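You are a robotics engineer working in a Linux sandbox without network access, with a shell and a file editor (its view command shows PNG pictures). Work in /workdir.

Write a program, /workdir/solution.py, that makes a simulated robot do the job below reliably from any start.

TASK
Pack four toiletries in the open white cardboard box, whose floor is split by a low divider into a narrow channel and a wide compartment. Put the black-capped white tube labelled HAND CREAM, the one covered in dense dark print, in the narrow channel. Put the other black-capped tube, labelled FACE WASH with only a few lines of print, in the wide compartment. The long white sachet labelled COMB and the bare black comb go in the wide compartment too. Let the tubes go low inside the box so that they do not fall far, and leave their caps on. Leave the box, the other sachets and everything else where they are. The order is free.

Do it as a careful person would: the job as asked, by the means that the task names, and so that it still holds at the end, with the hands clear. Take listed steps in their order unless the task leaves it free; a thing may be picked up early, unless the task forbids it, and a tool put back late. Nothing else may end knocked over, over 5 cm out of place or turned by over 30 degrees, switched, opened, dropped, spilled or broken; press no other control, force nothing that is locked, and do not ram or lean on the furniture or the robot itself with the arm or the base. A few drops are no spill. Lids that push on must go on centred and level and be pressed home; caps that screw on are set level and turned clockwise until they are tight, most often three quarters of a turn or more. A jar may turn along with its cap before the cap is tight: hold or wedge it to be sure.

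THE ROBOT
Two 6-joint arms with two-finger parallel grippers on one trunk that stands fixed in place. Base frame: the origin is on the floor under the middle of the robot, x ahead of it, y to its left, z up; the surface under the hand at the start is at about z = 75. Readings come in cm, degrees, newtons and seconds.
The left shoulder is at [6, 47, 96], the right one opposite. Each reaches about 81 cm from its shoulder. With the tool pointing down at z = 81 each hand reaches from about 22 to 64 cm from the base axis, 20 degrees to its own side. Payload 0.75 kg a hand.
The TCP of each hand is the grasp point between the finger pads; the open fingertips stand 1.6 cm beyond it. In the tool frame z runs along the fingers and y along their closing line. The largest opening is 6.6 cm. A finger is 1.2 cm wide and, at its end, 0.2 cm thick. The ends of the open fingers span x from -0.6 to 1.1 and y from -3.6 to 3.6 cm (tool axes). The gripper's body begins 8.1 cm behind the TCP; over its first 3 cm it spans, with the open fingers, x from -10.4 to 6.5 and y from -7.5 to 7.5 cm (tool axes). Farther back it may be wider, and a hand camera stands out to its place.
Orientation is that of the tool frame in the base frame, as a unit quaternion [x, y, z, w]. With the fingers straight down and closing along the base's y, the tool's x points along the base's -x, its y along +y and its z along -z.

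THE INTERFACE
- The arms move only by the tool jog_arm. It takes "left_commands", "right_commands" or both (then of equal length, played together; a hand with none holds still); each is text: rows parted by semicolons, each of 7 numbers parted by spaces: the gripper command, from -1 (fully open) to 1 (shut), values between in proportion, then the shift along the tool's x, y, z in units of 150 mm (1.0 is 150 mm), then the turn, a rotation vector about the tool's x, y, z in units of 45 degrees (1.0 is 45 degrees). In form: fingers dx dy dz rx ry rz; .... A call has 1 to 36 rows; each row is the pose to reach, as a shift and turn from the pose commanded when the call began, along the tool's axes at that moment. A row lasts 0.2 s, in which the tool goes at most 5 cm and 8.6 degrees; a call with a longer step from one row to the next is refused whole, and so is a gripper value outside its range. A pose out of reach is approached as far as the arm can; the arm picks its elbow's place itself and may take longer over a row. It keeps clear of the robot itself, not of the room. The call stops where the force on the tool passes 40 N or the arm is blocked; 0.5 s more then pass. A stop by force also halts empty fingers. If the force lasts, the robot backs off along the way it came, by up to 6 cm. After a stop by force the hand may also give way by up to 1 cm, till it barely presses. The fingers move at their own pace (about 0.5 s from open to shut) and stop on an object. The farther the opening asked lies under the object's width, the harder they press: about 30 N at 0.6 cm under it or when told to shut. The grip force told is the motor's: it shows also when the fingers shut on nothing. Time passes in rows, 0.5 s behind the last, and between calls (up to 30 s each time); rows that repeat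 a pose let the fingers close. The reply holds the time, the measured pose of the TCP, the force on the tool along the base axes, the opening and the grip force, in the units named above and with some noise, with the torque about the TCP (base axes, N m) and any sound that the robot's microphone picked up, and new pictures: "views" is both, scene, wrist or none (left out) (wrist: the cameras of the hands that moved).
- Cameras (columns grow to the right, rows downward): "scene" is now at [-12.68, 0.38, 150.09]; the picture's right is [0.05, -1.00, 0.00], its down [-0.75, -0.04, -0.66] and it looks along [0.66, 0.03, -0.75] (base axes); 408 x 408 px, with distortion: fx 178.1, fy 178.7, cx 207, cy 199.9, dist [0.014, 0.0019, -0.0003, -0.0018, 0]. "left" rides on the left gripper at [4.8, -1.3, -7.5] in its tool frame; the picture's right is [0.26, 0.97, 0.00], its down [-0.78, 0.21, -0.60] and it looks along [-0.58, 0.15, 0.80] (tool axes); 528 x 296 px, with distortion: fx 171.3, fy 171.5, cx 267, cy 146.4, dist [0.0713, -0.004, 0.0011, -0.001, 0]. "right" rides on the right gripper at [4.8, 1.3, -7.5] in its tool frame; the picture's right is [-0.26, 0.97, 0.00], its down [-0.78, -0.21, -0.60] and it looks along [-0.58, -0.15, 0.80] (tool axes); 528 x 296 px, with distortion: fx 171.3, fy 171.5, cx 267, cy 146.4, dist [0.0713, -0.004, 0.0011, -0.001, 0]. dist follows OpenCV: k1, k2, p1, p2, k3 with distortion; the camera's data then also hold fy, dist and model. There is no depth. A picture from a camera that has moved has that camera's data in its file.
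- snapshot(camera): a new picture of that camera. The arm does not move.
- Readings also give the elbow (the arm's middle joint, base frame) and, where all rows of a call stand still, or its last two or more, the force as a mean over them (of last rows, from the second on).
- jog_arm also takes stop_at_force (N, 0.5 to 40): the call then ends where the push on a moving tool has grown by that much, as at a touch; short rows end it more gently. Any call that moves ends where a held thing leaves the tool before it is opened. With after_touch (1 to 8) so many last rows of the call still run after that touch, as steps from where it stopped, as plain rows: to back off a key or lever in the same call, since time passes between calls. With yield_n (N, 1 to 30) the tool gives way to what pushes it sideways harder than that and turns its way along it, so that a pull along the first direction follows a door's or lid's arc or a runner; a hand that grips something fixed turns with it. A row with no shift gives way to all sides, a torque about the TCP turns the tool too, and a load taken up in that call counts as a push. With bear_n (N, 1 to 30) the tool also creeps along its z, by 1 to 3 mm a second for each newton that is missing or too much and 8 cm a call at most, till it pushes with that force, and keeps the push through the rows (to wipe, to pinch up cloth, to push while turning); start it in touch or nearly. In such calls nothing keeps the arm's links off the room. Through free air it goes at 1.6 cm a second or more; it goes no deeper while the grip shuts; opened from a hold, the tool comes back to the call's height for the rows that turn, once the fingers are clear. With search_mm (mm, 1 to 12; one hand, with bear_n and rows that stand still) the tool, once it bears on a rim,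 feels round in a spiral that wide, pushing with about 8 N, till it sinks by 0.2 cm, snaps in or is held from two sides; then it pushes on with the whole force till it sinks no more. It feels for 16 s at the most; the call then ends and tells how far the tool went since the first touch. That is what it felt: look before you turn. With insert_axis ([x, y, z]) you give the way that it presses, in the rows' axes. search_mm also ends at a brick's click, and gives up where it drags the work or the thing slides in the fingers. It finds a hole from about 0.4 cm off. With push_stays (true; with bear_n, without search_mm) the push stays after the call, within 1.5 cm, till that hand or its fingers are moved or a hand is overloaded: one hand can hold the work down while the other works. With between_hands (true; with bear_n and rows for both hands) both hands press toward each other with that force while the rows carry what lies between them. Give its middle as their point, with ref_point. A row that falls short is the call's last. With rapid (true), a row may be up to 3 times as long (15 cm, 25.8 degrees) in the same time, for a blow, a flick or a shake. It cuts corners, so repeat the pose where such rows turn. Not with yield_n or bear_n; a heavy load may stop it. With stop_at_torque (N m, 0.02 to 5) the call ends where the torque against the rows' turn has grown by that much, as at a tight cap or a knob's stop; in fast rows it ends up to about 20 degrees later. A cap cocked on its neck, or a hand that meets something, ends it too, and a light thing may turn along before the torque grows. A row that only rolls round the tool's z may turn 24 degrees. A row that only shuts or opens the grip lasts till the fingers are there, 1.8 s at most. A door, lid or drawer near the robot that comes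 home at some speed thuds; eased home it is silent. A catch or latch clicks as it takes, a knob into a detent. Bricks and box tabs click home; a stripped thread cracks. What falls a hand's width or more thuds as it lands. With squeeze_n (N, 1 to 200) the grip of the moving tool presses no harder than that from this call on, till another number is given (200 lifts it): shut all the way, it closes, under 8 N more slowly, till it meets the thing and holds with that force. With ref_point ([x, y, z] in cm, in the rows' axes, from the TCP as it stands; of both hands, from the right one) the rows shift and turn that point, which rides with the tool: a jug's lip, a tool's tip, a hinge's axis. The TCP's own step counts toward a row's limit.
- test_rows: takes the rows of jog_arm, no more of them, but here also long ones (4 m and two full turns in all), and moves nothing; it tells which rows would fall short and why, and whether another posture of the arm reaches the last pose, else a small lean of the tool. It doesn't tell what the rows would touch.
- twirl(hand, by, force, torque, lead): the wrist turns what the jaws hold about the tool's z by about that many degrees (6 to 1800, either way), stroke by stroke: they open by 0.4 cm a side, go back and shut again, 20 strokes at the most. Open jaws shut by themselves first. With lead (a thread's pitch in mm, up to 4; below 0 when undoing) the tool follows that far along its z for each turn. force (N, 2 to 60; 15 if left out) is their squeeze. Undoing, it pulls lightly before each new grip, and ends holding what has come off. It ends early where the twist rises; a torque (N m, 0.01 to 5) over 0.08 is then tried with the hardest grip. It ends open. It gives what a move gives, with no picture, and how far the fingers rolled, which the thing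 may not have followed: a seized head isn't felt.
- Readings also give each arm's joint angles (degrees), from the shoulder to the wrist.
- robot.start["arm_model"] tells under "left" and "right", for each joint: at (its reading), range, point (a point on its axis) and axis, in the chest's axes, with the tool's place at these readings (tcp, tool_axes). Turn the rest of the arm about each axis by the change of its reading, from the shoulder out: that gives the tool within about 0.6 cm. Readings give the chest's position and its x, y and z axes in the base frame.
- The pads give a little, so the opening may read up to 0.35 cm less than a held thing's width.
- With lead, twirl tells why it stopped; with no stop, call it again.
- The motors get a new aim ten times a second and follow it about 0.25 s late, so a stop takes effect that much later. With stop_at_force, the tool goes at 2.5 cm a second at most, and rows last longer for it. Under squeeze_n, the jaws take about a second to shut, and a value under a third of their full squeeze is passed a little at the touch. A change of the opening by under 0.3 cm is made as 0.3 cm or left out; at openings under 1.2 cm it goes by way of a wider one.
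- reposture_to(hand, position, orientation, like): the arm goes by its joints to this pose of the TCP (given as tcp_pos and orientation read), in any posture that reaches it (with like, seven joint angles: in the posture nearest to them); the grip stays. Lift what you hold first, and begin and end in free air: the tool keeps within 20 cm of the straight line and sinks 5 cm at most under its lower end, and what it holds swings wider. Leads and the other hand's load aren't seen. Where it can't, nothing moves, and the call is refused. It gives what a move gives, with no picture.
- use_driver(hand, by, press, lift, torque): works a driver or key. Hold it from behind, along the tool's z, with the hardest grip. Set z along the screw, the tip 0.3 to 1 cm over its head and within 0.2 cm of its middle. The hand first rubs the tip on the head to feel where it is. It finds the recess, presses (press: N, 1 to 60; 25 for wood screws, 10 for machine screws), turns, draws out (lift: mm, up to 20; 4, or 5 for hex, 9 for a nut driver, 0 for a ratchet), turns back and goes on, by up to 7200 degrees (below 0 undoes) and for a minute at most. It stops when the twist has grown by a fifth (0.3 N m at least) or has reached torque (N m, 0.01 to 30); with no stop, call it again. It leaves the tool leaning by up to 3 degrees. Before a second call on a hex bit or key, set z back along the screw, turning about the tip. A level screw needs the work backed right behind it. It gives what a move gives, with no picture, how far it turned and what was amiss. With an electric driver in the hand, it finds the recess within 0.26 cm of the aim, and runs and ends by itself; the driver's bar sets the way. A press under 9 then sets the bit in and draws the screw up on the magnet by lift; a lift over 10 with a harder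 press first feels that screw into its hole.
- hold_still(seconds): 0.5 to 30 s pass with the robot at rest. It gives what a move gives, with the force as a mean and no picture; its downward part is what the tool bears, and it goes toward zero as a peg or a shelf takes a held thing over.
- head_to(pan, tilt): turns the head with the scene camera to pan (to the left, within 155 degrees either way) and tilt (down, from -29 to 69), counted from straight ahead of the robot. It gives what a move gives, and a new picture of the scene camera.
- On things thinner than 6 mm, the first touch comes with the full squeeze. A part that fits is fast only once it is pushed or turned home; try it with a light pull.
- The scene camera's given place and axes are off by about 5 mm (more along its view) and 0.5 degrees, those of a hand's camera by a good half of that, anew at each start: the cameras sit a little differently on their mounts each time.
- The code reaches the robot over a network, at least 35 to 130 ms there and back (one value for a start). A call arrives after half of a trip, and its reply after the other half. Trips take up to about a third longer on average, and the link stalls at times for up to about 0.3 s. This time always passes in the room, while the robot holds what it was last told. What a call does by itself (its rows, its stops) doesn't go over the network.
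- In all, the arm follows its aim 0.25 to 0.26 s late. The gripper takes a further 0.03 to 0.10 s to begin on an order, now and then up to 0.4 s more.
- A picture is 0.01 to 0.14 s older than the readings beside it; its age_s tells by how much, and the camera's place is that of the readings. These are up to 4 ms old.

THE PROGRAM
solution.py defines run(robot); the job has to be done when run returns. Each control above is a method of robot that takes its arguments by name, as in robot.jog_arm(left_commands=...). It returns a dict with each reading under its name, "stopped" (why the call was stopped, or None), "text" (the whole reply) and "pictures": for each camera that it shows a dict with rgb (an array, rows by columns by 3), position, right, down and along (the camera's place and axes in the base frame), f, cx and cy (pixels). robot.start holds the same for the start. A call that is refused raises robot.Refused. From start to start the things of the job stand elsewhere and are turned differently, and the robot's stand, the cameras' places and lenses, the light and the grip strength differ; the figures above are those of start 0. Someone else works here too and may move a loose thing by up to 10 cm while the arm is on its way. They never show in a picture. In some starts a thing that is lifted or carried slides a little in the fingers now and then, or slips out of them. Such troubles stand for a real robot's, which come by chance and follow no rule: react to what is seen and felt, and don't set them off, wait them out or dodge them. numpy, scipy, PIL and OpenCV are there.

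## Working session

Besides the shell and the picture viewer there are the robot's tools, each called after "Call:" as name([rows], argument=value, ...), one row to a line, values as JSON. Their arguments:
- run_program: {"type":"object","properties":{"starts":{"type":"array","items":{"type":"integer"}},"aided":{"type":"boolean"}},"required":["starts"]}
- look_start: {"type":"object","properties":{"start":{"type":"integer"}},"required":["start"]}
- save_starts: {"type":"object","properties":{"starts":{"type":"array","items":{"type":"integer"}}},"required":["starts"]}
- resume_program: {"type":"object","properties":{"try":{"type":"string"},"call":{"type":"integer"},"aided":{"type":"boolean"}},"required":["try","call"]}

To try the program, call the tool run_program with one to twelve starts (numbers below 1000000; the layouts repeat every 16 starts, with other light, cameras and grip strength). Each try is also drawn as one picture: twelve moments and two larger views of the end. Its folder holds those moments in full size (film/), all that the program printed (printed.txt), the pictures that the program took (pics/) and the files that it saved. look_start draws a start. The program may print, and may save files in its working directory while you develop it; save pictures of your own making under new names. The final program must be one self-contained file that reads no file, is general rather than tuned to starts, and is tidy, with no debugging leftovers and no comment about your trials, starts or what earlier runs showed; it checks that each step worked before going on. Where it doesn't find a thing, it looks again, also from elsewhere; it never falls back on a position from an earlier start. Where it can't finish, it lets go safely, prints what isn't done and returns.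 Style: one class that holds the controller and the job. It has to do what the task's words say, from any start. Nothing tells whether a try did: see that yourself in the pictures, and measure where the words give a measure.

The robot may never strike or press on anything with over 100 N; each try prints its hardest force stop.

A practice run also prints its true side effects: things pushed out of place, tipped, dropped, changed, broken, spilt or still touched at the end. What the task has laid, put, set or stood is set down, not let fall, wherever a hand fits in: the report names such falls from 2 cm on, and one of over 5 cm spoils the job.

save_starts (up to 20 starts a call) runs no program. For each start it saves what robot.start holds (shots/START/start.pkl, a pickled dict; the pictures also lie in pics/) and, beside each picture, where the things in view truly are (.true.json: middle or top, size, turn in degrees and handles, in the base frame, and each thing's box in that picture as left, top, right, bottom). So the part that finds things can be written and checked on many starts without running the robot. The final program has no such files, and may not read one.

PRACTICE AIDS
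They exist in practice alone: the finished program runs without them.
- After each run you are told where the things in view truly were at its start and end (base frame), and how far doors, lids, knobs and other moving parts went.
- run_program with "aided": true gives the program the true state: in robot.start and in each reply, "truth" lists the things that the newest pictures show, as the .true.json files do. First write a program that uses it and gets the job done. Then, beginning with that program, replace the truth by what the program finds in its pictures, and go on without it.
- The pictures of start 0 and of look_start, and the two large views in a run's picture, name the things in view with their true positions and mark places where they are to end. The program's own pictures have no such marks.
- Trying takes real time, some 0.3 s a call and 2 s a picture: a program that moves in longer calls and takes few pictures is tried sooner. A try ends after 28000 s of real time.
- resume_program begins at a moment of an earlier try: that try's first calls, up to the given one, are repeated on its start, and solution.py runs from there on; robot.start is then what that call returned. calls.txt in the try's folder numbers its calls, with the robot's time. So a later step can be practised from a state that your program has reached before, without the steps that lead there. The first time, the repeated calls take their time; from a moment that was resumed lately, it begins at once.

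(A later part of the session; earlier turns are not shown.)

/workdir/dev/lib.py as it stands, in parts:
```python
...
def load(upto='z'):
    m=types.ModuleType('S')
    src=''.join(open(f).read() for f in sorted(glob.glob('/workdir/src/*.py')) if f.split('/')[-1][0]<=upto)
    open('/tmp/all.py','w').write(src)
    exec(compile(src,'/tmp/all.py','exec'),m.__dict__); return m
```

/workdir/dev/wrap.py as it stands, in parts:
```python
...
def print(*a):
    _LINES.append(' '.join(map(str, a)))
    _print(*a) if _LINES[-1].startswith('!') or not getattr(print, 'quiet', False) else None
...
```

```bash
cd /workdir && cat runs/007_start1/notes.txt; python3 - <<'E'
import pickle
L=pickle.load(open('runs/007_start1/log.pkl','rb'))['log']
for i,(n,k,r) in enumerate(L):
    if r.get('stopped') or n=='reposture_to' and i<30: print(i,n,r.get('stopped'),r['text'][:900] if i<26 else '',r['left_joint angles'],r['left_force'],r['right_force'])
E
cat > dev/ov.py <<'E'
import sys,glob,cv2,numpy as np
run=sys.argv[1]; a=int(sys.argv[2]) if len(sys.argv)>2 else 0; b=int(sys.argv[3]) if len(sys.argv)>3 else 9999; sc=float(sys.argv[4]) if len(sys.argv)>4 else .45
F=[f for f in sorted(glob.glob(f'/workdir/runs/{run}/ov_*.jpg')) if a<=int(f.split('ov_')[1][:3])<=b]
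ims=[]
for f in F:
    im=cv2.imread(f)
    if 'scene' in f: im=cv2.resize(im[280:530,190:636],(1056,592)); cv2.putText(im,f.split('ov_')[1][:3],(8,580),0,1.2,(0,255,255),2)
    ims.append(cv2.resize(im,None,fx=sc,fy=sc,interpolation=cv2.INTER_AREA))
c=max(1,int(1.8/sc+.01)); c=min(c,len(ims))
while len(ims)%c: ims.append(ims[0]*0)
cv2.imwrite('/workdir/pics/m.png',np.vstack([np.hstack(ims[i:i+c]) for i in range(0,len(ims),c)]))
E
python3 dev/ov.py 007_start1
```

```text
  [3] fit scene box sup 0.75 n 516 at [55.97  9.96 82.5 ] -2.6 moved 0.63 0.4  
  [3] fit scene box sup 0.64 n 518 at [55.88  9.96 82.5 ] 177.4 moved 0.68 0.5  
  [5] fit left box sup 0.83 n 450 at [56.25 10.29 82.5 ] -2.6 moved 1.51 3.5 err [0.05 0.29 0.  ] tilt 0 
  [7] fit left box sup 0.82 n 462 at [56.36 10.4  82.5 ] -2.8 moved 0.29 0.3 err [0.16 0.4  0.  ] tilt 0 
  [9] fit left box sup 0.82 n 17 at [56.37 10.39 82.5 ] -2.8 moved 0.07 0.1 err [0.17 0.39 0.  ] tilt 0 
  [9] fit left hand cream sup 0.80 n 99 at [37.13 14.53 75.9 ] 177.3 moved 0.40 2.7 err [ 10.13 -10.47   0.  ] tilt 86 
  [9] fit left hand cream sup 0.51 n 88 at [36.63 14.48 75.9 ] 5.8 moved 0.69 5.9 err [  9.63 -10.52  -0.  ] tilt 86 
  [11] fit left box sup 0.56 n 16 at [56.37 10.36 82.5 ] -2.7 moved 0.06 0.1 err [0.17 0.36 0.  ] tilt 0 
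  [11] fit left face wash sup 0.82 n 99 at [26.91 25.4  75.89] -0.3 moved 0.78 0.5 err [-10.09  11.3   -0.01] tilt 86 
  [11] fit left face wash sup 0.39 n 99 at [26.37 25.46 75.89] 172.4 moved 0.57 7.9 err [-10.63  11.36  -0.01] tilt 86 
[0.023, 0.092]
hand cream left 2.56 [ 3.3 -8.6  0. ] [ -2.7  10.1   1.  -21.6  21.2   0. ]
  [13] fit left hand cream sup 0.91 n 67 at [26.88 25.41 75.89] -0.2 moved 0.04 0.1 err [-0.12  0.41 -0.01] tilt 86 
  [15] settle 2 calls, goal [30.7 25.4 80.6] miss [-0.01  0.04 -0.34  0.46  0.07 -0.01] F [-4.6, 2.7, -4.8] gap 5.4 0.1
  [16] fit left hand cream sup 0.97 n 61 at [26.88 25.36 75.9 ] -0.4 moved 0.09 0.2 err [-0.12  0.36 -0.  ] tilt 86 
  [20] settle 4 calls, goal [30.7 25.3 78.1] miss [ 0.11 -0.11 -0.06 -0.1  -0.14  0.13] F [2.8, -0.4, -7.5] gap 5.4 0.1
  [22] settle 2 calls, goal [30.7 25.3 76.7] miss [-0.3   0.   -0.12  0.32  0.46  0.16] F [-8.0, 4.3, 3.2] gap 5.42 0.7
  [25] fit left hand cream sup 1.00 n 41 at [27.04 25.54 80.73] 0.6 moved 0.73 1.4 err [ 0.34  0.44 -0.67] tilt 85 hand [-0.5 -0.   0.5  0.4 -0.6 -1.2]
hand cream cost 1.98 [ -1.9  10.1   1.  -19.1  19.5   0. ]
  [27] fit left hand cream sup 0.71 n 41 at [52.61 21.74 94.07] -2.3 moved 0.05 0.3 err [ 0.61  0.34 -0.43] tilt 103 hand [-0.5 -0.1  0.5  0.2 -0.6 -1. ]
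  [27] fit left box sup 0.87 n 82 at [56.33 10.32 82.5 ] -2.8 moved 0.19 0.2 err [0.13 0.32 0.  ] tilt 0 
hand cream cost 1.99 [ -1.7  10.1   1.  -19.1  20.    0. ]
  [31] settle 4 calls, goal [56.1 20.8 95.3] miss [ 0.11  0.04 -1.14  0.26  0.8   0.01] F [29.4, -20.5, 3.8] gap 3.23 14.4
  [35] settle 4 calls, goal [57.6 19.7 87.3] miss [-0.16  0.23 -1.13  0.65  1.05  0.37] F [-3.7, 3.5, -7.9] gap 3.23 14.2
  [36] fit left hand cream sup 0.80 n 40 at [54.66 20.48 83.97] -0.7 moved 0.06 0.8 err [ 0.66  0.48 -0.33] tilt 104 hand [-0.5 -0.   0.5  0.3 -0.3 -1.7]
  [36] fit left box sup 0.56 n 72 at [56.33 10.33 82.5 ] -2.8 moved 0.07 0.1 err [0.13 0.33 0.  ] tilt 0 
hand cream cost 1.96 [ -1.6  10.1   1.  -18.9  19.3   0. ]
the left arm stopped: stopped in row 1 (left hand): the force on the tool passed its limit at 40 N (the readings are from after the stop); the commanded pose is now the measured one
the left arm stopped: stopped in row 16 (left hand): the force on the tool passed its limit at 40 N (the readings are from after the stop); the commanded pose is now the measured one
  [50] fit right box sup 0.79 n 461 at [55.88  9.65 82.5 ] -3.2 moved 1.12 2.7 err [-0.42  0.35 -0.  ] tilt 0 
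  [52] fit right box sup 0.75 n 495 at [55.71  9.37 82.5 ] -3.3 moved 0.33 0.4 err [-0.59  0.07 -0.  ] tilt 0 
  [54] fit right box sup 0.67 n 66 at [55.69  9.36 82.5 ] -3.3 moved 0.47 0.5 err [-0.61  0.06 -0.  ] tilt 0 
  [54] fit right comb sup 0.88 n 124 at [ 32.54 -12.59  75.21] 162.7 moved 0.63 2.4 err [-0.56  0.11  0.01] tilt 0 
  [54] fit right comb sup 0.43 n 124 at [ 32.46 -12.76  75.21] -16.0 moved 0.64 1.0 err [-0.64 -0.06  0.01] tilt 0 
comb left 0.99 [ 1.  26.4  1. ] [  1.1   1.  181.2  -1.3   0.1   0. ]
  [57] fit left comb sup 0.86 n 80 at [ 32.36 -12.84  75.22] 162.1 moved 0.46 0.7 err [-0.74 -0.14  0.02] tilt 0 
  [61] settle 4 calls, goal [ 31.  -12.4  80.8] miss [-0.01  0.27 -1.1   0.94  0.07  0.13] F [4.5, -14.7, -4.8] gap 3.93 0.0
  [62] fit left comb sup 0.95 n 92 at [ 32.18 -12.83  75.22] 162.1 moved 0.30 0.1 err [-0.92 -0.13  0.02] tilt 0 
the left arm stopped: stopped in row 1 (left hand): the force on the tool passed its limit at 40 N (the readings are from after the stop); the commanded pose is now the measured one
face wash left 0.02 [1.2 5.4 0. ] [-1.9  0.6  0.2 -2.  -0.2  0. ]
the left arm stopped: stopped in row 14 (left hand): the force on the tool passed its limit at 40 N (the readings are from after the stop); the commanded pose is now the measured one
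offsets [ 1.8  0.4 -0.2 -2.1 -0.3 -1.1] [ 0.3  0.1 -0.3 -0.5  1.6 -0.9] cpu 14
1 reposture_to None time_s: 1.5
left_tcp_pos: [27.15, 44.92, 104.67]
left_orientation: [-0.002, 1.0, 0.002, -0.012]
left_force: [11.7, -2.3, 6.0]
left_ft_torque: [0.11, 0.43, 0.02]
left_finger_gap: 6.59
left_grasp_force: 0.1
left_joint angles: [5.7, -26.8, 0.0, 118.4, -0.1, 89.9, 5.8]
left_elbow: [-2.2, 47.81, 125.49]
right_tcp_pos: [28.56, -4.97, 108.32]
right_orientation: [-0.001, 1.0, -0.006, -0.004]
right_force: [3.9, 7.4, 6.0]
right_ft_torque: [-0.25, 0.18, 0.0]
right_finger_gap: 6.59
right_grasp_force: 0.1
right_joint angles: [61.8, 27.8, 0.0, 45.7, 0.1, 107.4, 61.7]
right_elbow: [15.09, -30.01, 119.81]
chest position: [-0.01, -0.01, 96.0]
chest axes: [[1.0, 0.0001, 0.0], [-0.0001, 1.0, 0.0], [0.0, 0.0, 1.0]]
head pan, tilt: [15.0, 46.7] [5.7, -26.8, 0.0, 118.4, -0.1, 89.9, 5.8] [11.7, -2.3, 6.0] [3.9, 7.4, 6.0]
2 reposture_to None time_s: 3.7
left_tcp_pos: [27.1, 44.94, 104.58]
left_orientation: [-0.002, 1.0, 0.002, -0.012]
left_force: [11.3, -2.1, 8.0]
left_ft_torque: [0.09, 0.42, 0.03]
left_finger_gap: 6.59
left_grasp_force: 0.0
left_joint angles: [5.6, -26.9, 0.0, 118.6, -0.1, 89.7, 5.8]
left_elbow: [-2.19, 47.8, 125.4]
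right_tcp_pos: [27.14, -44.95, 104.7]
right_orientation: [0.0, 1.0, -0.001, -0.01]
right_force: [9.2, 2.8, 5.2]
right_ft_torque: [-0.09, 0.31, -0.04]
right_finger_gap: 6.59
right_grasp_force: 0.1
right_joint angles: [5.5, -27.1, 0.0, 118.5, 0.0, 89.7, 5.4]
right_elbow: [-2.29, -47.81, 125.4]
chest position: [-0.01, -0.01, 96.0]
chest axes: [[1.0, -0.0001, 0.0], [0.0001, 1.0, 0.0], [0.0, 0.0, 1.0]]
head pan, tilt: [15.0, 46.7] [5.6, -26.9, 0.0, 118.6, -0.1, 89.7, 5.8] [11.3, -2.1, 8.0] [9.2, 2.8, 5.2]
40 jog_arm stopped in row 1 (left hand): the force on the tool passed its limit at 40 N (the readings are from after the stop); the commanded pose is now the measured one  [34.2, 63.7, 0.0, 35.7, -19.0, 85.8, 40.1] [-0.5, -0.3, 0.7] [-1.9, -0.3, -3.2]
44 jog_arm stopped in row 16 (left hand): the force on the tool passed its limit at 40 N (the readings are from after the stop); the commanded pose is now the measured one  [49.3, 50.0, 0.0, 35.2, -5.1, 98.8, 42.0] [-9.8, 11.2, -3.3] [-1.8, -1.1, -2.3]
66 jog_arm stopped in row 1 (left hand): the force on the tool passed its limit at 40 N (the readings are from after the stop); the commanded pose is now the measured one  [72.2, 66.4, 0.0, 37.6, -21.9, 64.4, 65.1] [-7.4, 22.9, 0.5] [-2.4, 0.3, -2.4]
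70 jog_arm stopped in row 14 (left hand): the force on the tool passed its limit at 40 N (the readings are from after the stop); the commanded pose is now the measured one  [70.0, 56.9, 0.0, 30.7, -17.6, 82.9, 43.4] [-10.2, 30.6, -4.1] [-1.9, 1.0, -2.4]
```

View /workdir/pics/m.png

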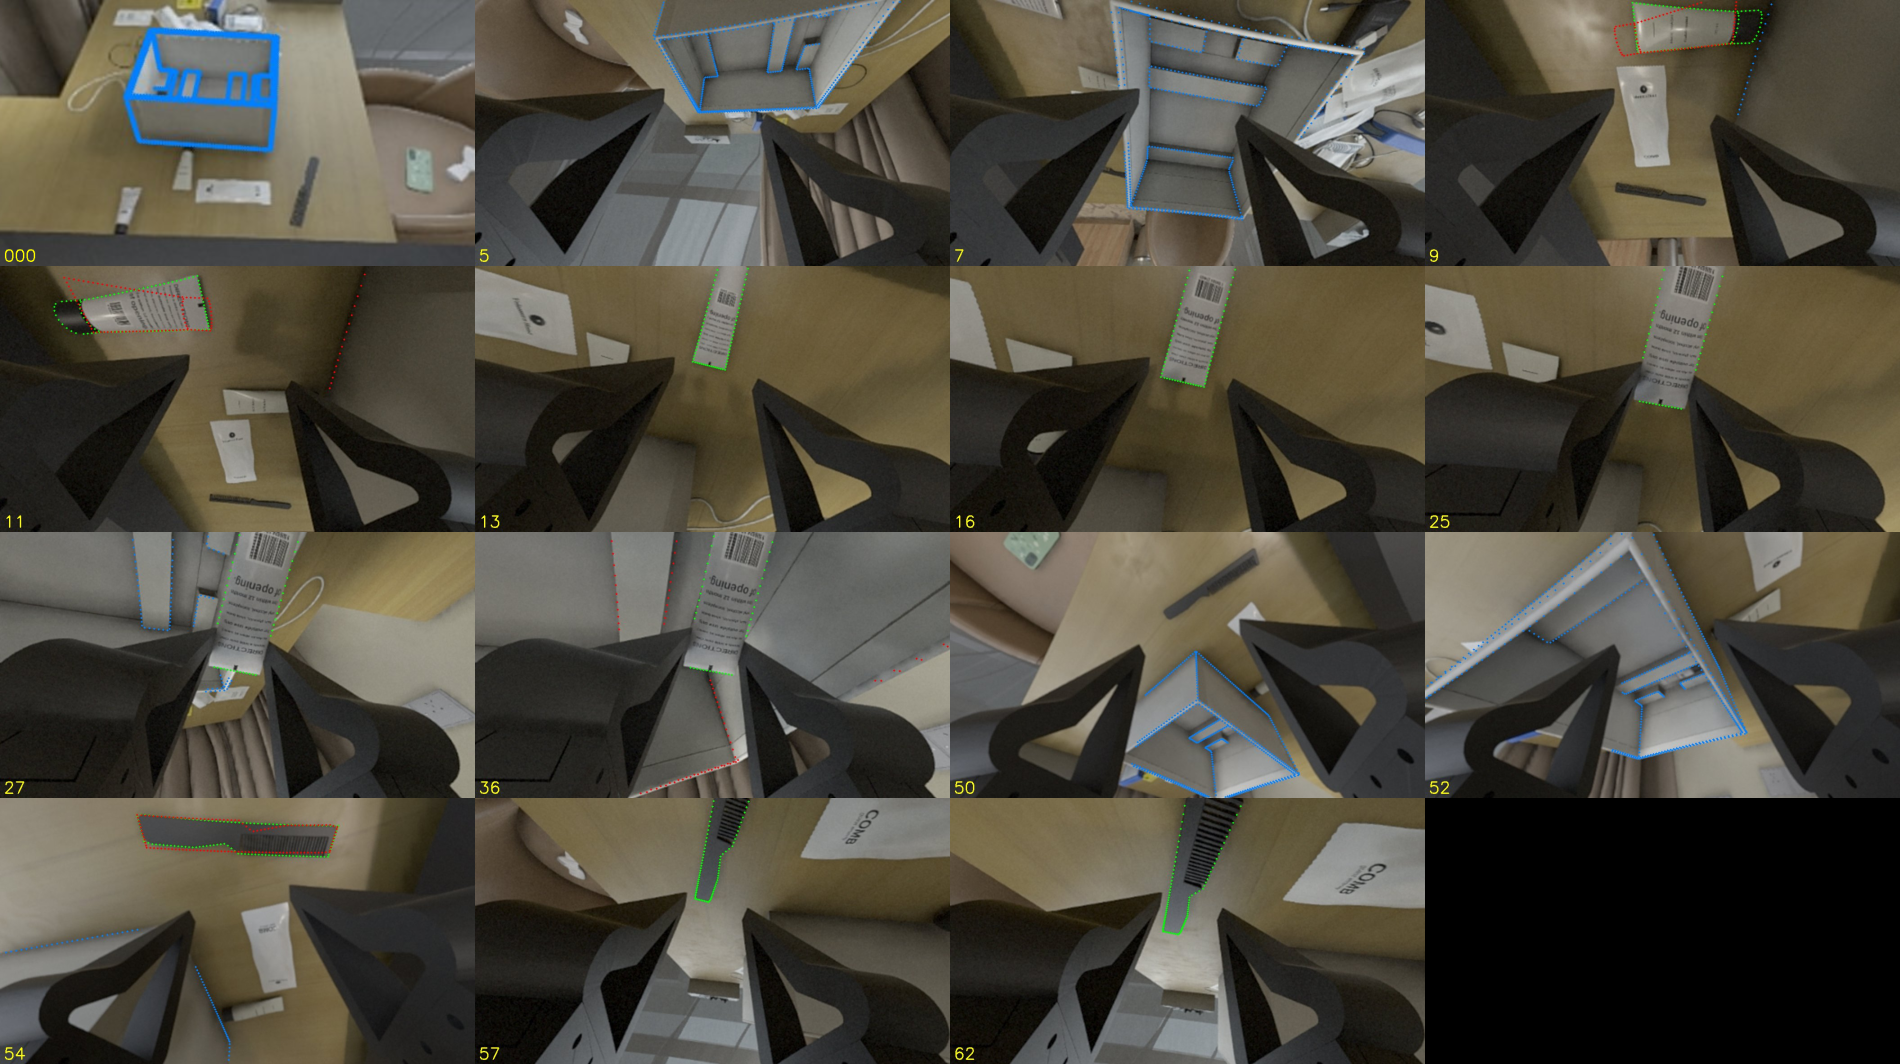

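```bash
cd /workdir && cat > dev/m1.py <<'E'
import pickle,sys,numpy as np
np.set_printoptions(precision=1,suppress=True,linewidth=220,sign=' ',floatmode='fixed')
D=pickle.load(open(f'runs/{sys.argv[1]}/log.pkl','rb')); L=D['log']
a,b=int(sys.argv[2]),int(sys.argv[3])
for h,q0,c0,aims,q1,n in D['moves']:
    if a<=n<=b: r=L[n][2]; print(n,h[0],'t',r['time_s'],'q',q1[:3],'dcmd',aims[-1]-c0,'dq',q1-q0,'lead',aims[-1]-q1,'F',np.array(r[h+'_force']))
E
python3 dev/m1.py 007_start1 4 70; python3 - <<'E'
import pickle
L=pickle.load(open('/workdir/runs/007_start1/log.pkl','rb'))['log']
print(L[40][2]['text'][:600]); print(L[41][2]['text'][:300],L[41][2]['left_joint angles'])
E
```

```text
4 l t 10.1 q [ 56.2   9.7  76.4] dcmd [ 51.2  37.8 -43.3 -16.5 -20.4  28.6] dq [ 50.6  36.6 -42.2 -15.8 -20.2  27.6] lead [ 0.4 -0.1 -1.0 -0.6 -0.5  0.6] F [-9.2 15.2 -6.5]
5 l t 10.9 q [ 56.4  10.0  75.9] dcmd [ 0.0  0.0  0.0  0.0  0.0  0.0] dq [ 0.2  0.3 -0.5 -0.2 -0.1  0.2] lead [ 0.2 -0.4 -0.5 -0.4 -0.4  0.4] F [-9.8 15.3 -7.8]
6 l t 18.7 q [ 29.1  43.6  34.6] dcmd [ -27.7   33.8  -41.7   16.8   35.5 -100.8] dq [ -27.3   33.6  -41.3   16.1   34.8 -100.1] lead [-0.2 -0.2 -0.9  0.2  0.4 -0.3] F [-29.8  15.9 -10.8]
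7 l t 19.5 q [ 29.1  43.6  34.6] dcmd [ 0.0  0.0  0.0  0.0  0.0  0.0] dq [ 0.0  0.0  0.0  0.0  0.0  0.0] lead [-0.2 -0.2 -0.9  0.2  0.4 -0.3] F [-30.3  14.5 -10.1]
8 l t 24.0 q [ 52.2  31.1  82.3] dcmd [ 23.3 -12.6  48.9  -0.6 -34.9  14.7] dq [ 23.1 -12.5  47.7  -0.2 -34.0  14.0] lead [-0.0 -0.3  0.2 -0.1 -0.5  0.4] F [ 2.6 -1.9  5.5]
9 l t 24.8 q [ 52.2  31.1  82.4] dcmd [ 0.0  0.0  0.0  0.0  0.0  0.0] dq [ 0.0  0.0  0.1  0.0 -0.1  0.0] lead [-0.0 -0.3  0.1 -0.1 -0.4  0.4] F [ 2.8 -2.8  6.6]
10 l t 27.6 q [  42.1   19.9  107.1] dcmd [-10.3 -13.4  25.0  -0.1 -14.4 -14.2] dq [-10.1 -11.2  24.7  -0.2 -14.3 -13.6] lead [-0.2 -2.5  0.4 -0.0 -0.5 -0.2] F [ 13.4 -12.5  -4.4]
11 l t 28.4 q [  42.1   19.8  107.3] dcmd [ 0.0  0.0  0.0  0.0  0.0  0.0] dq [ 0.0 -0.1  0.2  0.0 -0.1 -0.1] lead [-0.2 -2.4  0.2 -0.0 -0.4 -0.1] F [ 12.5 -12.1  -4.5]
12 l t 39.4 q [  37.0   11.5  117.8] dcmd [ -5.0  -8.0  10.4   8.9   2.5 102.2] dq [ -5.1  -8.3  10.5   8.9   2.1 101.6] lead [-0.1 -2.1  0.1  0.0 -0.0  0.5] F [ 12.0 -10.1  -4.9]
13 l t 40.1 q [  37.0   11.5  117.8] dcmd [ 0.0  0.0  0.0  0.0  0.0  0.0] dq [ 0.0  0.0  0.0  0.0  0.0  0.0] lead [-0.1 -2.1  0.1  0.0 -0.0  0.5] F [11.3 -9.5 -5.4]
14 l t 41.4 q [  37.4   18.6  119.9] dcmd [ 0.5  9.1  2.2  0.8 -8.7 -1.7] dq [ 0.4  7.1  2.1  0.7 -8.4 -1.3] lead [ 0.1 -0.1  0.2  0.1 -0.3  0.1] F [ 3.4 -1.2  7.2]
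15 l t 42.1 q [  37.3   18.7  119.6] dcmd [-0.5 -1.5 -1.0 -0.6  0.1  0.6] dq [-0.1  0.1 -0.3 -0.5 -0.1  0.6] lead [-0.3 -1.7 -0.5 -0.0 -0.1  0.1] F [-4.6  2.7 -4.8]
16 l t 42.9 q [  37.2   18.7  119.6] dcmd [ 0.0  0.0  0.0  0.0  0.0  0.0] dq [-0.1  0.0  0.0  0.1  0.0  0.0] lead [-0.2 -1.7 -0.5 -0.1 -0.1  0.1] F [ 1.1 -2.8 -3.9]
17 l t 43.9 q [  37.4   22.4  120.3] dcmd [ 0.6  5.2  1.5  1.0 -4.2 -1.3] dq [ 0.2  3.7  0.7  1.0 -3.9 -1.3] lead [ 0.2 -0.2  0.3 -0.1 -0.5  0.1] F [ 3.6 -1.4  7.1]
18 l t 44.7 q [  37.6   22.5  120.3] dcmd [-0.0 -1.5 -1.0 -0.6 -0.1  0.6] dq [ 0.2  0.1  0.0 -0.5 -0.5  0.4] lead [-0.0 -1.8 -0.7 -0.2 -0.1  0.3] F [-1.7  2.2 -6.0]
19 l t 45.4 q [  37.2   22.2  120.1] dcmd [-0.5 -0.8 -0.2  0.6  0.9 -0.0] dq [-0.4 -0.3 -0.2  0.6  0.6  0.0] lead [-0.1 -2.3 -0.7 -0.2  0.2  0.3] F [ -3.6   1.0 -11.4]
20 l t 46.2 q [  37.4   21.9  120.0] dcmd [ 0.5 -0.2  0.0 -0.6 -0.8 -0.0] dq [ 0.2 -0.3 -0.1 -0.5 -0.4  0.1] lead [ 0.2 -2.2 -0.5 -0.3 -0.2  0.2] F [ 2.8 -0.4 -7.5]
21 l t 46.9 q [  37.7   24.1  120.4] dcmd [-0.0  4.8  1.2  0.9 -2.3 -1.0] dq [ 0.3  2.2  0.4  0.3 -1.9 -0.3] lead [-0.1  0.4  0.3  0.3 -0.6 -0.6] F [ 4.6 -2.8 15.7]
22 l t 47.7 q [  37.6   24.1  120.4] dcmd [-0.5 -1.5 -1.0  0.0 -0.2 -0.3] dq [-0.1  0.0  0.0  0.2  0.0  0.0] lead [-0.5 -1.2 -0.7  0.1 -0.8 -0.8] F [-8.0  4.3  3.2]
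23 l t 49.6 q [  37.1   24.1  120.2] dcmd [ 0.0  0.0  0.0  0.0  0.0  0.0] dq [-0.5  0.0 -0.2  0.1 -0.8 -0.6] lead [ 0.0 -1.2 -0.5  0.0 -0.0 -0.2] F [ 1.1 -0.4 -0.5]
24 l t 51.0 q [  37.5   16.3  119.0] dcmd [ 0.5 -9.0 -1.4 -1.7 11.2  2.5] dq [ 0.4 -7.8 -1.2 -1.6 10.8  2.1] lead [ 0.1 -2.4 -0.6 -0.1  0.3  0.2] F [ -0.9   2.1 -11.5]
25 l t 51.7 q [  37.5   16.3  118.8] dcmd [ 0.0  0.0  0.0  0.0  0.0  0.0] dq [ 0.0  0.0 -0.2  0.0  0.2  0.0] lead [ 0.1 -2.4 -0.4 -0.1  0.1  0.2] F [ -0.5   1.4 -11.0]
26 l t 59.5 q [ 34.2  52.4  27.4] dcmd [ -3.5  38.2 -92.1 -28.5  51.3  -2.0] dq [ -3.3  36.1 -91.4 -28.3  51.2  -1.6] lead [-0.1 -0.3 -1.1 -0.4  0.2 -0.1] F [-27.2  19.0  -7.9]
27 l t 60.2 q [ 34.2  52.5  27.1] dcmd [ 0.0  0.0  0.0  0.0  0.0  0.0] dq [ 0.0  0.1 -0.3 -0.1  0.1 -0.1] lead [-0.1 -0.4 -0.8 -0.3  0.1 -0.0] F [-28.8  19.3  -8.2]
28 l t 61.6 q [ 34.4  54.8  26.5] dcmd [ 0.5  2.2 -0.4  0.7 -2.5  1.6] dq [ 0.2  2.3 -0.6  0.6 -2.1  1.1] lead [ 0.2 -0.5 -0.6 -0.1 -0.3  0.4] F [-19.9  14.1  -2.7]
29 l t 62.7 q [ 34.4  54.6  27.8] dcmd [-0.1 -1.6  1.3 -0.6  0.8  0.1] dq [ 0.0 -0.2  1.3 -0.6  0.3  0.5] lead [ 0.1 -1.9 -0.6 -0.1  0.2  0.1] F [ 9.7 -6.2 -1.1]
30 l t 63.5 q [ 34.3  54.9  25.7] dcmd [-0.4 -0.9 -1.1  0.6 -0.8 -0.7] dq [-0.1  0.3 -2.1  0.3  0.2 -0.7] lead [-0.2 -3.1  0.4  0.2 -0.8  0.0] F [-7.8  4.3 -7.9]
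31 l t 64.2 q [ 34.1  54.7  26.9] dcmd [ 0.0 -0.1  1.1 -0.6 -0.4  0.6] dq [-0.2 -0.2  1.2  0.2 -0.8  0.4] lead [-0.0 -3.0  0.3 -0.7 -0.4  0.2] F [ 29.4 -20.5   3.8]
32 l t 66.2 q [ 34.2  62.2  27.2] dcmd [ 0.2 10.0 -0.2  0.1 -7.3  3.1] dq [ 0.1  7.5  0.3 -0.3 -7.3  3.0] lead [ 0.1 -0.5 -0.2 -0.2 -0.4  0.3] F [-13.3   9.6   1.2]
33 l t 66.9 q [ 34.4  62.3  27.4] dcmd [ 0.3 -1.6  1.0  0.9  0.0  0.0] dq [ 0.2  0.1  0.2  0.6  0.1  0.2] lead [ 0.2 -2.2  0.6  0.1 -0.5  0.2] F [-6.4  5.1 -2.9]
34 l t 67.7 q [ 34.3  62.2  28.4] dcmd [-0.5 -1.0  0.2 -0.6 -0.1 -0.6] dq [-0.1 -0.1  1.0 -0.4 -0.5 -0.4] lead [-0.2 -3.1 -0.2 -0.1 -0.1 -0.1] F [ 31.7 -22.2  -1.5]
35 l t 68.4 q [ 34.2  62.3  27.4] dcmd [ 0.0 -0.0 -1.2  0.6  0.9  0.6] dq [-0.1  0.1 -1.0  0.3  0.7  0.4] lead [-0.1 -3.2 -0.4  0.2  0.1  0.1] F [-3.7  3.5 -7.9]
36 l t 69.2 q [ 34.2  62.3  27.4] dcmd [ 0.0  0.0  0.0  0.0  0.0  0.0] dq [ 0.0  0.0  0.0  0.0  0.0  0.0] lead [-0.1 -3.2 -0.4  0.2  0.1  0.1] F [-5.2  2.7 -9.5]
37 l t 71.0 q [ 34.2  63.7  35.1] dcmd [-0.0  4.2  8.1  0.3 -9.5  2.2] dq [ 0.0  1.4  7.7  0.7 -9.0  2.2] lead [-0.1 -0.3  0.0 -0.2 -0.4  0.2] F [ 6.4 -4.9  4.1]
38 l t 71.7 q [ 34.2  63.7  34.8] dcmd [-0.0 -1.6 -1.0 -0.6 -0.0 -0.6] dq [ 0.0  0.0 -0.3 -0.6 -0.2 -0.5] lead [-0.2 -1.9 -0.6 -0.2 -0.2  0.1] F [ 7.1 -4.7 -2.2]
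39 l t 72.6 q [ 34.1  63.8  34.4] dcmd [-0.0 -0.9 -0.1  0.6  0.8  0.6] dq [-0.1  0.1 -0.4  0.5  0.7  0.4] lead [-0.1 -2.9 -0.3 -0.1 -0.1  0.3] F [ 16.5 -10.5  -5.0]
41 l t 74.6 q [ 34.2  64.2  35.9] dcmd [ 0.4 -0.1  1.1 -0.6 -0.8 -0.0] dq [ 0.1  0.4  1.5 -0.2 -1.0  0.0] lead [ 0.2 -3.4 -0.7 -0.5  0.1  0.2] F [-18.9  12.0   3.3]
42 l t 75.8 q [ 33.9  63.9  35.9] dcmd [ 0.0  0.0  0.0  0.0  0.0  0.0] dq [-0.3 -0.3  0.0 -0.5  0.1 -0.1] lead [ 0.3  0.3  0.0  0.5 -0.1  0.1] F [-19.2  14.0   7.8]
43 r t 76.7 q [  5.4 -27.1 118.6] dcmd [ 0.0  0.0  0.0  0.0  0.0  0.0] dq [ 0.0  0.0  0.0  0.0  0.0  0.0] lead [ 0.0 -1.1  0.1  0.0 -0.2  0.2] F [-2.2  0.8 -2.5]
45 l t 81.2 q [ 49.3  50.3  35.2] dcmd [ 23.8 -15.8  16.6  22.8  -4.5   5.6] dq [ 15.4 -13.6  -0.7  14.2  12.8   1.9] lead [  8.7  -1.9  17.3   9.1 -17.4   3.8] F [-0.4  0.6  4.1]
46 l t 82.2 q [ 49.3  50.3  35.2] dcmd [ 0.0  0.0  0.0  0.0  0.0  0.0] dq [ 0.0  0.0  0.0  0.0  0.0  0.0] lead [ 0.0  0.0  0.0  0.0  0.0  0.0] F [ 1.8 -3.3  5.6]
47 r t 83.1 q [  5.4 -27.1 118.6] dcmd [ 0.0  0.0  0.0  0.0  0.0  0.0] dq [ 0.0  0.0  0.0  0.0  0.0  0.0] lead [ 0.0 -1.1  0.1  0.0 -0.2  0.2] F [-2.2 -1.2 -3.1]
48 l t 90.4 q [  4.7 -28.6 119.0] dcmd [-44.9 -79.5  83.7   7.7  -9.1 -35.2] dq [-44.6 -78.9  83.8   7.8  -8.7 -34.8] lead [-0.3 -0.6 -0.1 -0.1 -0.4 -0.4] F [11.4 -2.3  8.1]
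49 r t 94.1 q [ 48.2  16.8  82.2] dcmd [ 43.2  44.5 -37.2  -0.0  -7.3 -11.9] dq [ 42.8  43.9 -36.4   0.5  -7.0 -11.6] lead [ 0.5 -0.4 -0.7 -0.5 -0.6 -0.0] F [ -9.5 -10.5  -2.4]
50 r t 94.9 q [ 48.3  16.9  82.1] dcmd [ 0.0  0.0  0.0  0.0  0.0  0.0] dq [ 0.1  0.1 -0.1  0.0 -0.1  0.0] lead [ 0.4 -0.5 -0.6 -0.5 -0.5 -0.0] F [ -9.0 -11.2  -1.3]
51 r t 99.5 q [ 48.2  52.4  32.0] dcmd [ -0.4  35.6 -50.8   5.2   3.3 -14.7] dq [ -0.1  35.5 -50.1   4.9   2.5 -14.9] lead [ 0.0 -0.5 -1.3 -0.3  0.3  0.2] F [-4.0 -4.9  2.0]
52 r t 100.3 q [ 48.2  52.4  32.0] dcmd [ 0.0  0.0  0.0  0.0  0.0  0.0] dq [ 0.0  0.0  0.0  0.0 -0.1  0.0] lead [ 0.0 -0.5 -1.3 -0.3  0.4  0.2] F [-4.6 -4.2  2.3]
53 r t 105.5 q [ 55.2  33.7  81.1] dcmd [  7.2 -18.5  50.2  -7.6 -16.9 -11.1] dq [  7.0 -18.7  49.1  -7.3 -16.3 -11.5] lead [ 0.2 -0.3 -0.1 -0.6 -0.2  0.6] F [ 2.3  3.1  6.0]
54 r t 106.3 q [ 55.2  33.7  81.2] dcmd [ 0.0  0.0  0.0  0.0  0.0  0.0] dq [ 0.0  0.0  0.1  0.0 -0.2  0.0] lead [ 0.2 -0.3 -0.2 -0.6  0.0  0.6] F [ 2.6  3.0  6.1]
55 r t 114.3 q [  5.2 -27.6 118.8] dcmd [-50.5 -62.8  38.2   3.5  20.0  38.8] dq [-50.0 -61.3  37.6   2.7  20.0  39.1] lead [-0.4 -1.8  0.4  0.2  0.0  0.2] F [ 9.8  1.2  4.2]
56 l t 121.7 q [ 71.9  61.2  32.7] dcmd [ 67.5  89.8 -85.8 -23.4 -17.5  55.3] dq [ 67.3  89.9 -86.4 -23.2 -16.9  54.7] lead [ 0.0 -0.7  0.4 -0.3 -0.9  0.2] F [-10.4  33.3  -1.6]
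57 l t 122.5 q [ 71.9  61.4  32.3] dcmd [ 0.0  0.0  0.0  0.0  0.0  0.0] dq [ 0.0  0.2 -0.4 -0.1  0.0  0.0] lead [ 0.0 -0.9  0.8 -0.2 -0.9  0.2] F [-10.9  34.7  -0.6]
58 l t 123.7 q [ 72.0  64.3  36.7] dcmd [ 0.1  3.3  4.2 -0.8 -6.3  2.3] dq [ 0.1  2.9  4.4 -1.2 -6.7  2.8] lead [-0.0 -0.4  0.6  0.1 -0.6 -0.3] F [ 2.7 -6.8  5.7]
59 l t 124.5 q [ 72.0  64.3  36.1] dcmd [-0.1 -1.6 -1.3  0.6  1.2 -0.6] dq [ 0.0  0.0 -0.6  0.4  0.7 -0.8] lead [-0.1 -2.0 -0.1  0.3 -0.1 -0.1] F [-6.6 19.7 -3.0]
60 l t 125.2 q [ 72.0  64.3  35.4] dcmd [-0.1 -1.0  1.0  0.0 -0.8  0.6] dq [ 0.0  0.0 -0.7  0.4  0.5  0.0] lead [-0.1 -3.0  1.6 -0.0 -1.4  0.5] F [-5.7 16.7 -3.9]
61 l t 126.0 q [ 71.9  64.3  36.6] dcmd [-0.1 -0.0  0.5 -0.6 -0.4  0.2] dq [-0.1  0.0  1.2 -0.6 -1.1  0.4] lead [-0.1 -3.0  0.9 -0.1 -0.7  0.4] F [  4.5 -14.7  -4.8]
62 l t 126.7 q [ 71.9  64.3  36.6] dcmd [ 0.0  0.0  0.0  0.0  0.0  0.0] dq [ 0.0  0.0  0.0  0.0  0.0  0.3] lead [-0.1 -3.0  0.9 -0.1 -0.7  0.1] F [  4.0 -12.5  -6.4]
63 l t 127.8 q [ 72.2  66.5  37.4] dcmd [ 0.5  4.2  1.1 -0.5 -2.4  1.1] dq [ 0.3  2.2  0.8 -0.4 -1.9  0.9] lead [ 0.2 -1.0  1.2 -0.2 -1.2  0.2] F [-9.1 25.2  3.9]
64 l t 128.5 q [ 72.2  66.5  37.3] dcmd [-0.1 -1.5  0.0  0.6 -0.1 -0.0] dq [ 0.0  0.0 -0.1  0.2  0.0  0.1] lead [ 0.1 -2.5  1.3  0.2 -1.3  0.1] F [-5.6 19.6 -2.0]
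65 l t 129.3 q [ 72.2  66.5  37.4] dcmd [-0.1 -1.0  0.0 -0.1 -0.0 -0.5] dq [ 0.0  0.0  0.1  0.1 -0.3 -0.2] lead [ 0.0 -3.5  1.2  0.1 -1.0 -0.2] F [ 10.6 -34.7  -6.9]
67 l t 131.1 q [ 72.3  66.4  37.6] dcmd [-0.1  0.0  0.0 -0.5 -0.0  0.1] dq [ 0.1 -0.1  0.2 -0.2  0.0  0.0] lead [-0.2 -3.4  1.0 -0.3 -1.0 -0.2] F [-3.0  8.2  6.7]
68 l t 132.2 q [ 72.1  66.4  37.6] dcmd [ 0.0  0.0  0.0  0.0  0.0  0.0] dq [-0.2  0.0  0.0 -0.2  0.6 -0.4] lead [ 0.2  0.0  0.0  0.2 -0.6  0.4] F [-1.1  3.4 10.7]
69 r t 133.2 q [  5.0 -27.6 119.0] dcmd [ 0.0  0.0  0.0  0.0  0.0  0.0] dq [ 0.0  0.0  0.0  0.0  0.0  0.0] lead [-0.2 -1.8  0.2  0.2  0.1  0.2] F [-2.9 -0.3 -2.9]
time_s: 73.8
left_tcp_pos: [57.24, 20.02, 80.28]
left_orientation: [-0.031, 0.985, 0.157, 0.064]
left_force: [-0.5, -0.3, 0.7]
left_ft_torque: [0.25, 0.16, 0.09]
left_finger_gap: 3.23
left_grasp_force: 14.0
left_joint angles: [34.2, 63.7, 0.0, 35.7, -19.0, 85.8, 40.1]
left_elbow: [30.4, 30.4, 103.99]
right_tcp_pos: [27.09, -45.0, 104.63]
right_orientation: [-0.001, 1.0, -0.001, -0.011]
right_force: [-1.9, -0.3, -3.2]
right_ft_torque: [0.09, -0.29, 0.0]
right_finger_gap: 6.59
right_grasp_force: 0.0
right_joint angles: [5.4, -27.1, 0.0, 118.6, 0.0, 89.7, 5.2]
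right_elbow: [-2.29, -47.81, 125.4]

time_s: 74.6
left_tcp_pos: [57.0, 20.13, 79.64]
left_orientation: [-0.03, 0.985, 0.16, 0.059]
left_force: [-18.9, 12.0, 3.3]
left_ft_torque: [-0.03, -0.16, -0.04]
left_finger_gap: 3.23
left_grasp_force: 14.0
left_joint angles: [34.2, 64.2, 0.0, 35.9, -18.9, 85.8, 40.0]
left_elbow: [30.51, 30.39, 103 [34.2, 64.2, 0.0, 35.9, -18.9, 85.8, 40.0]
```

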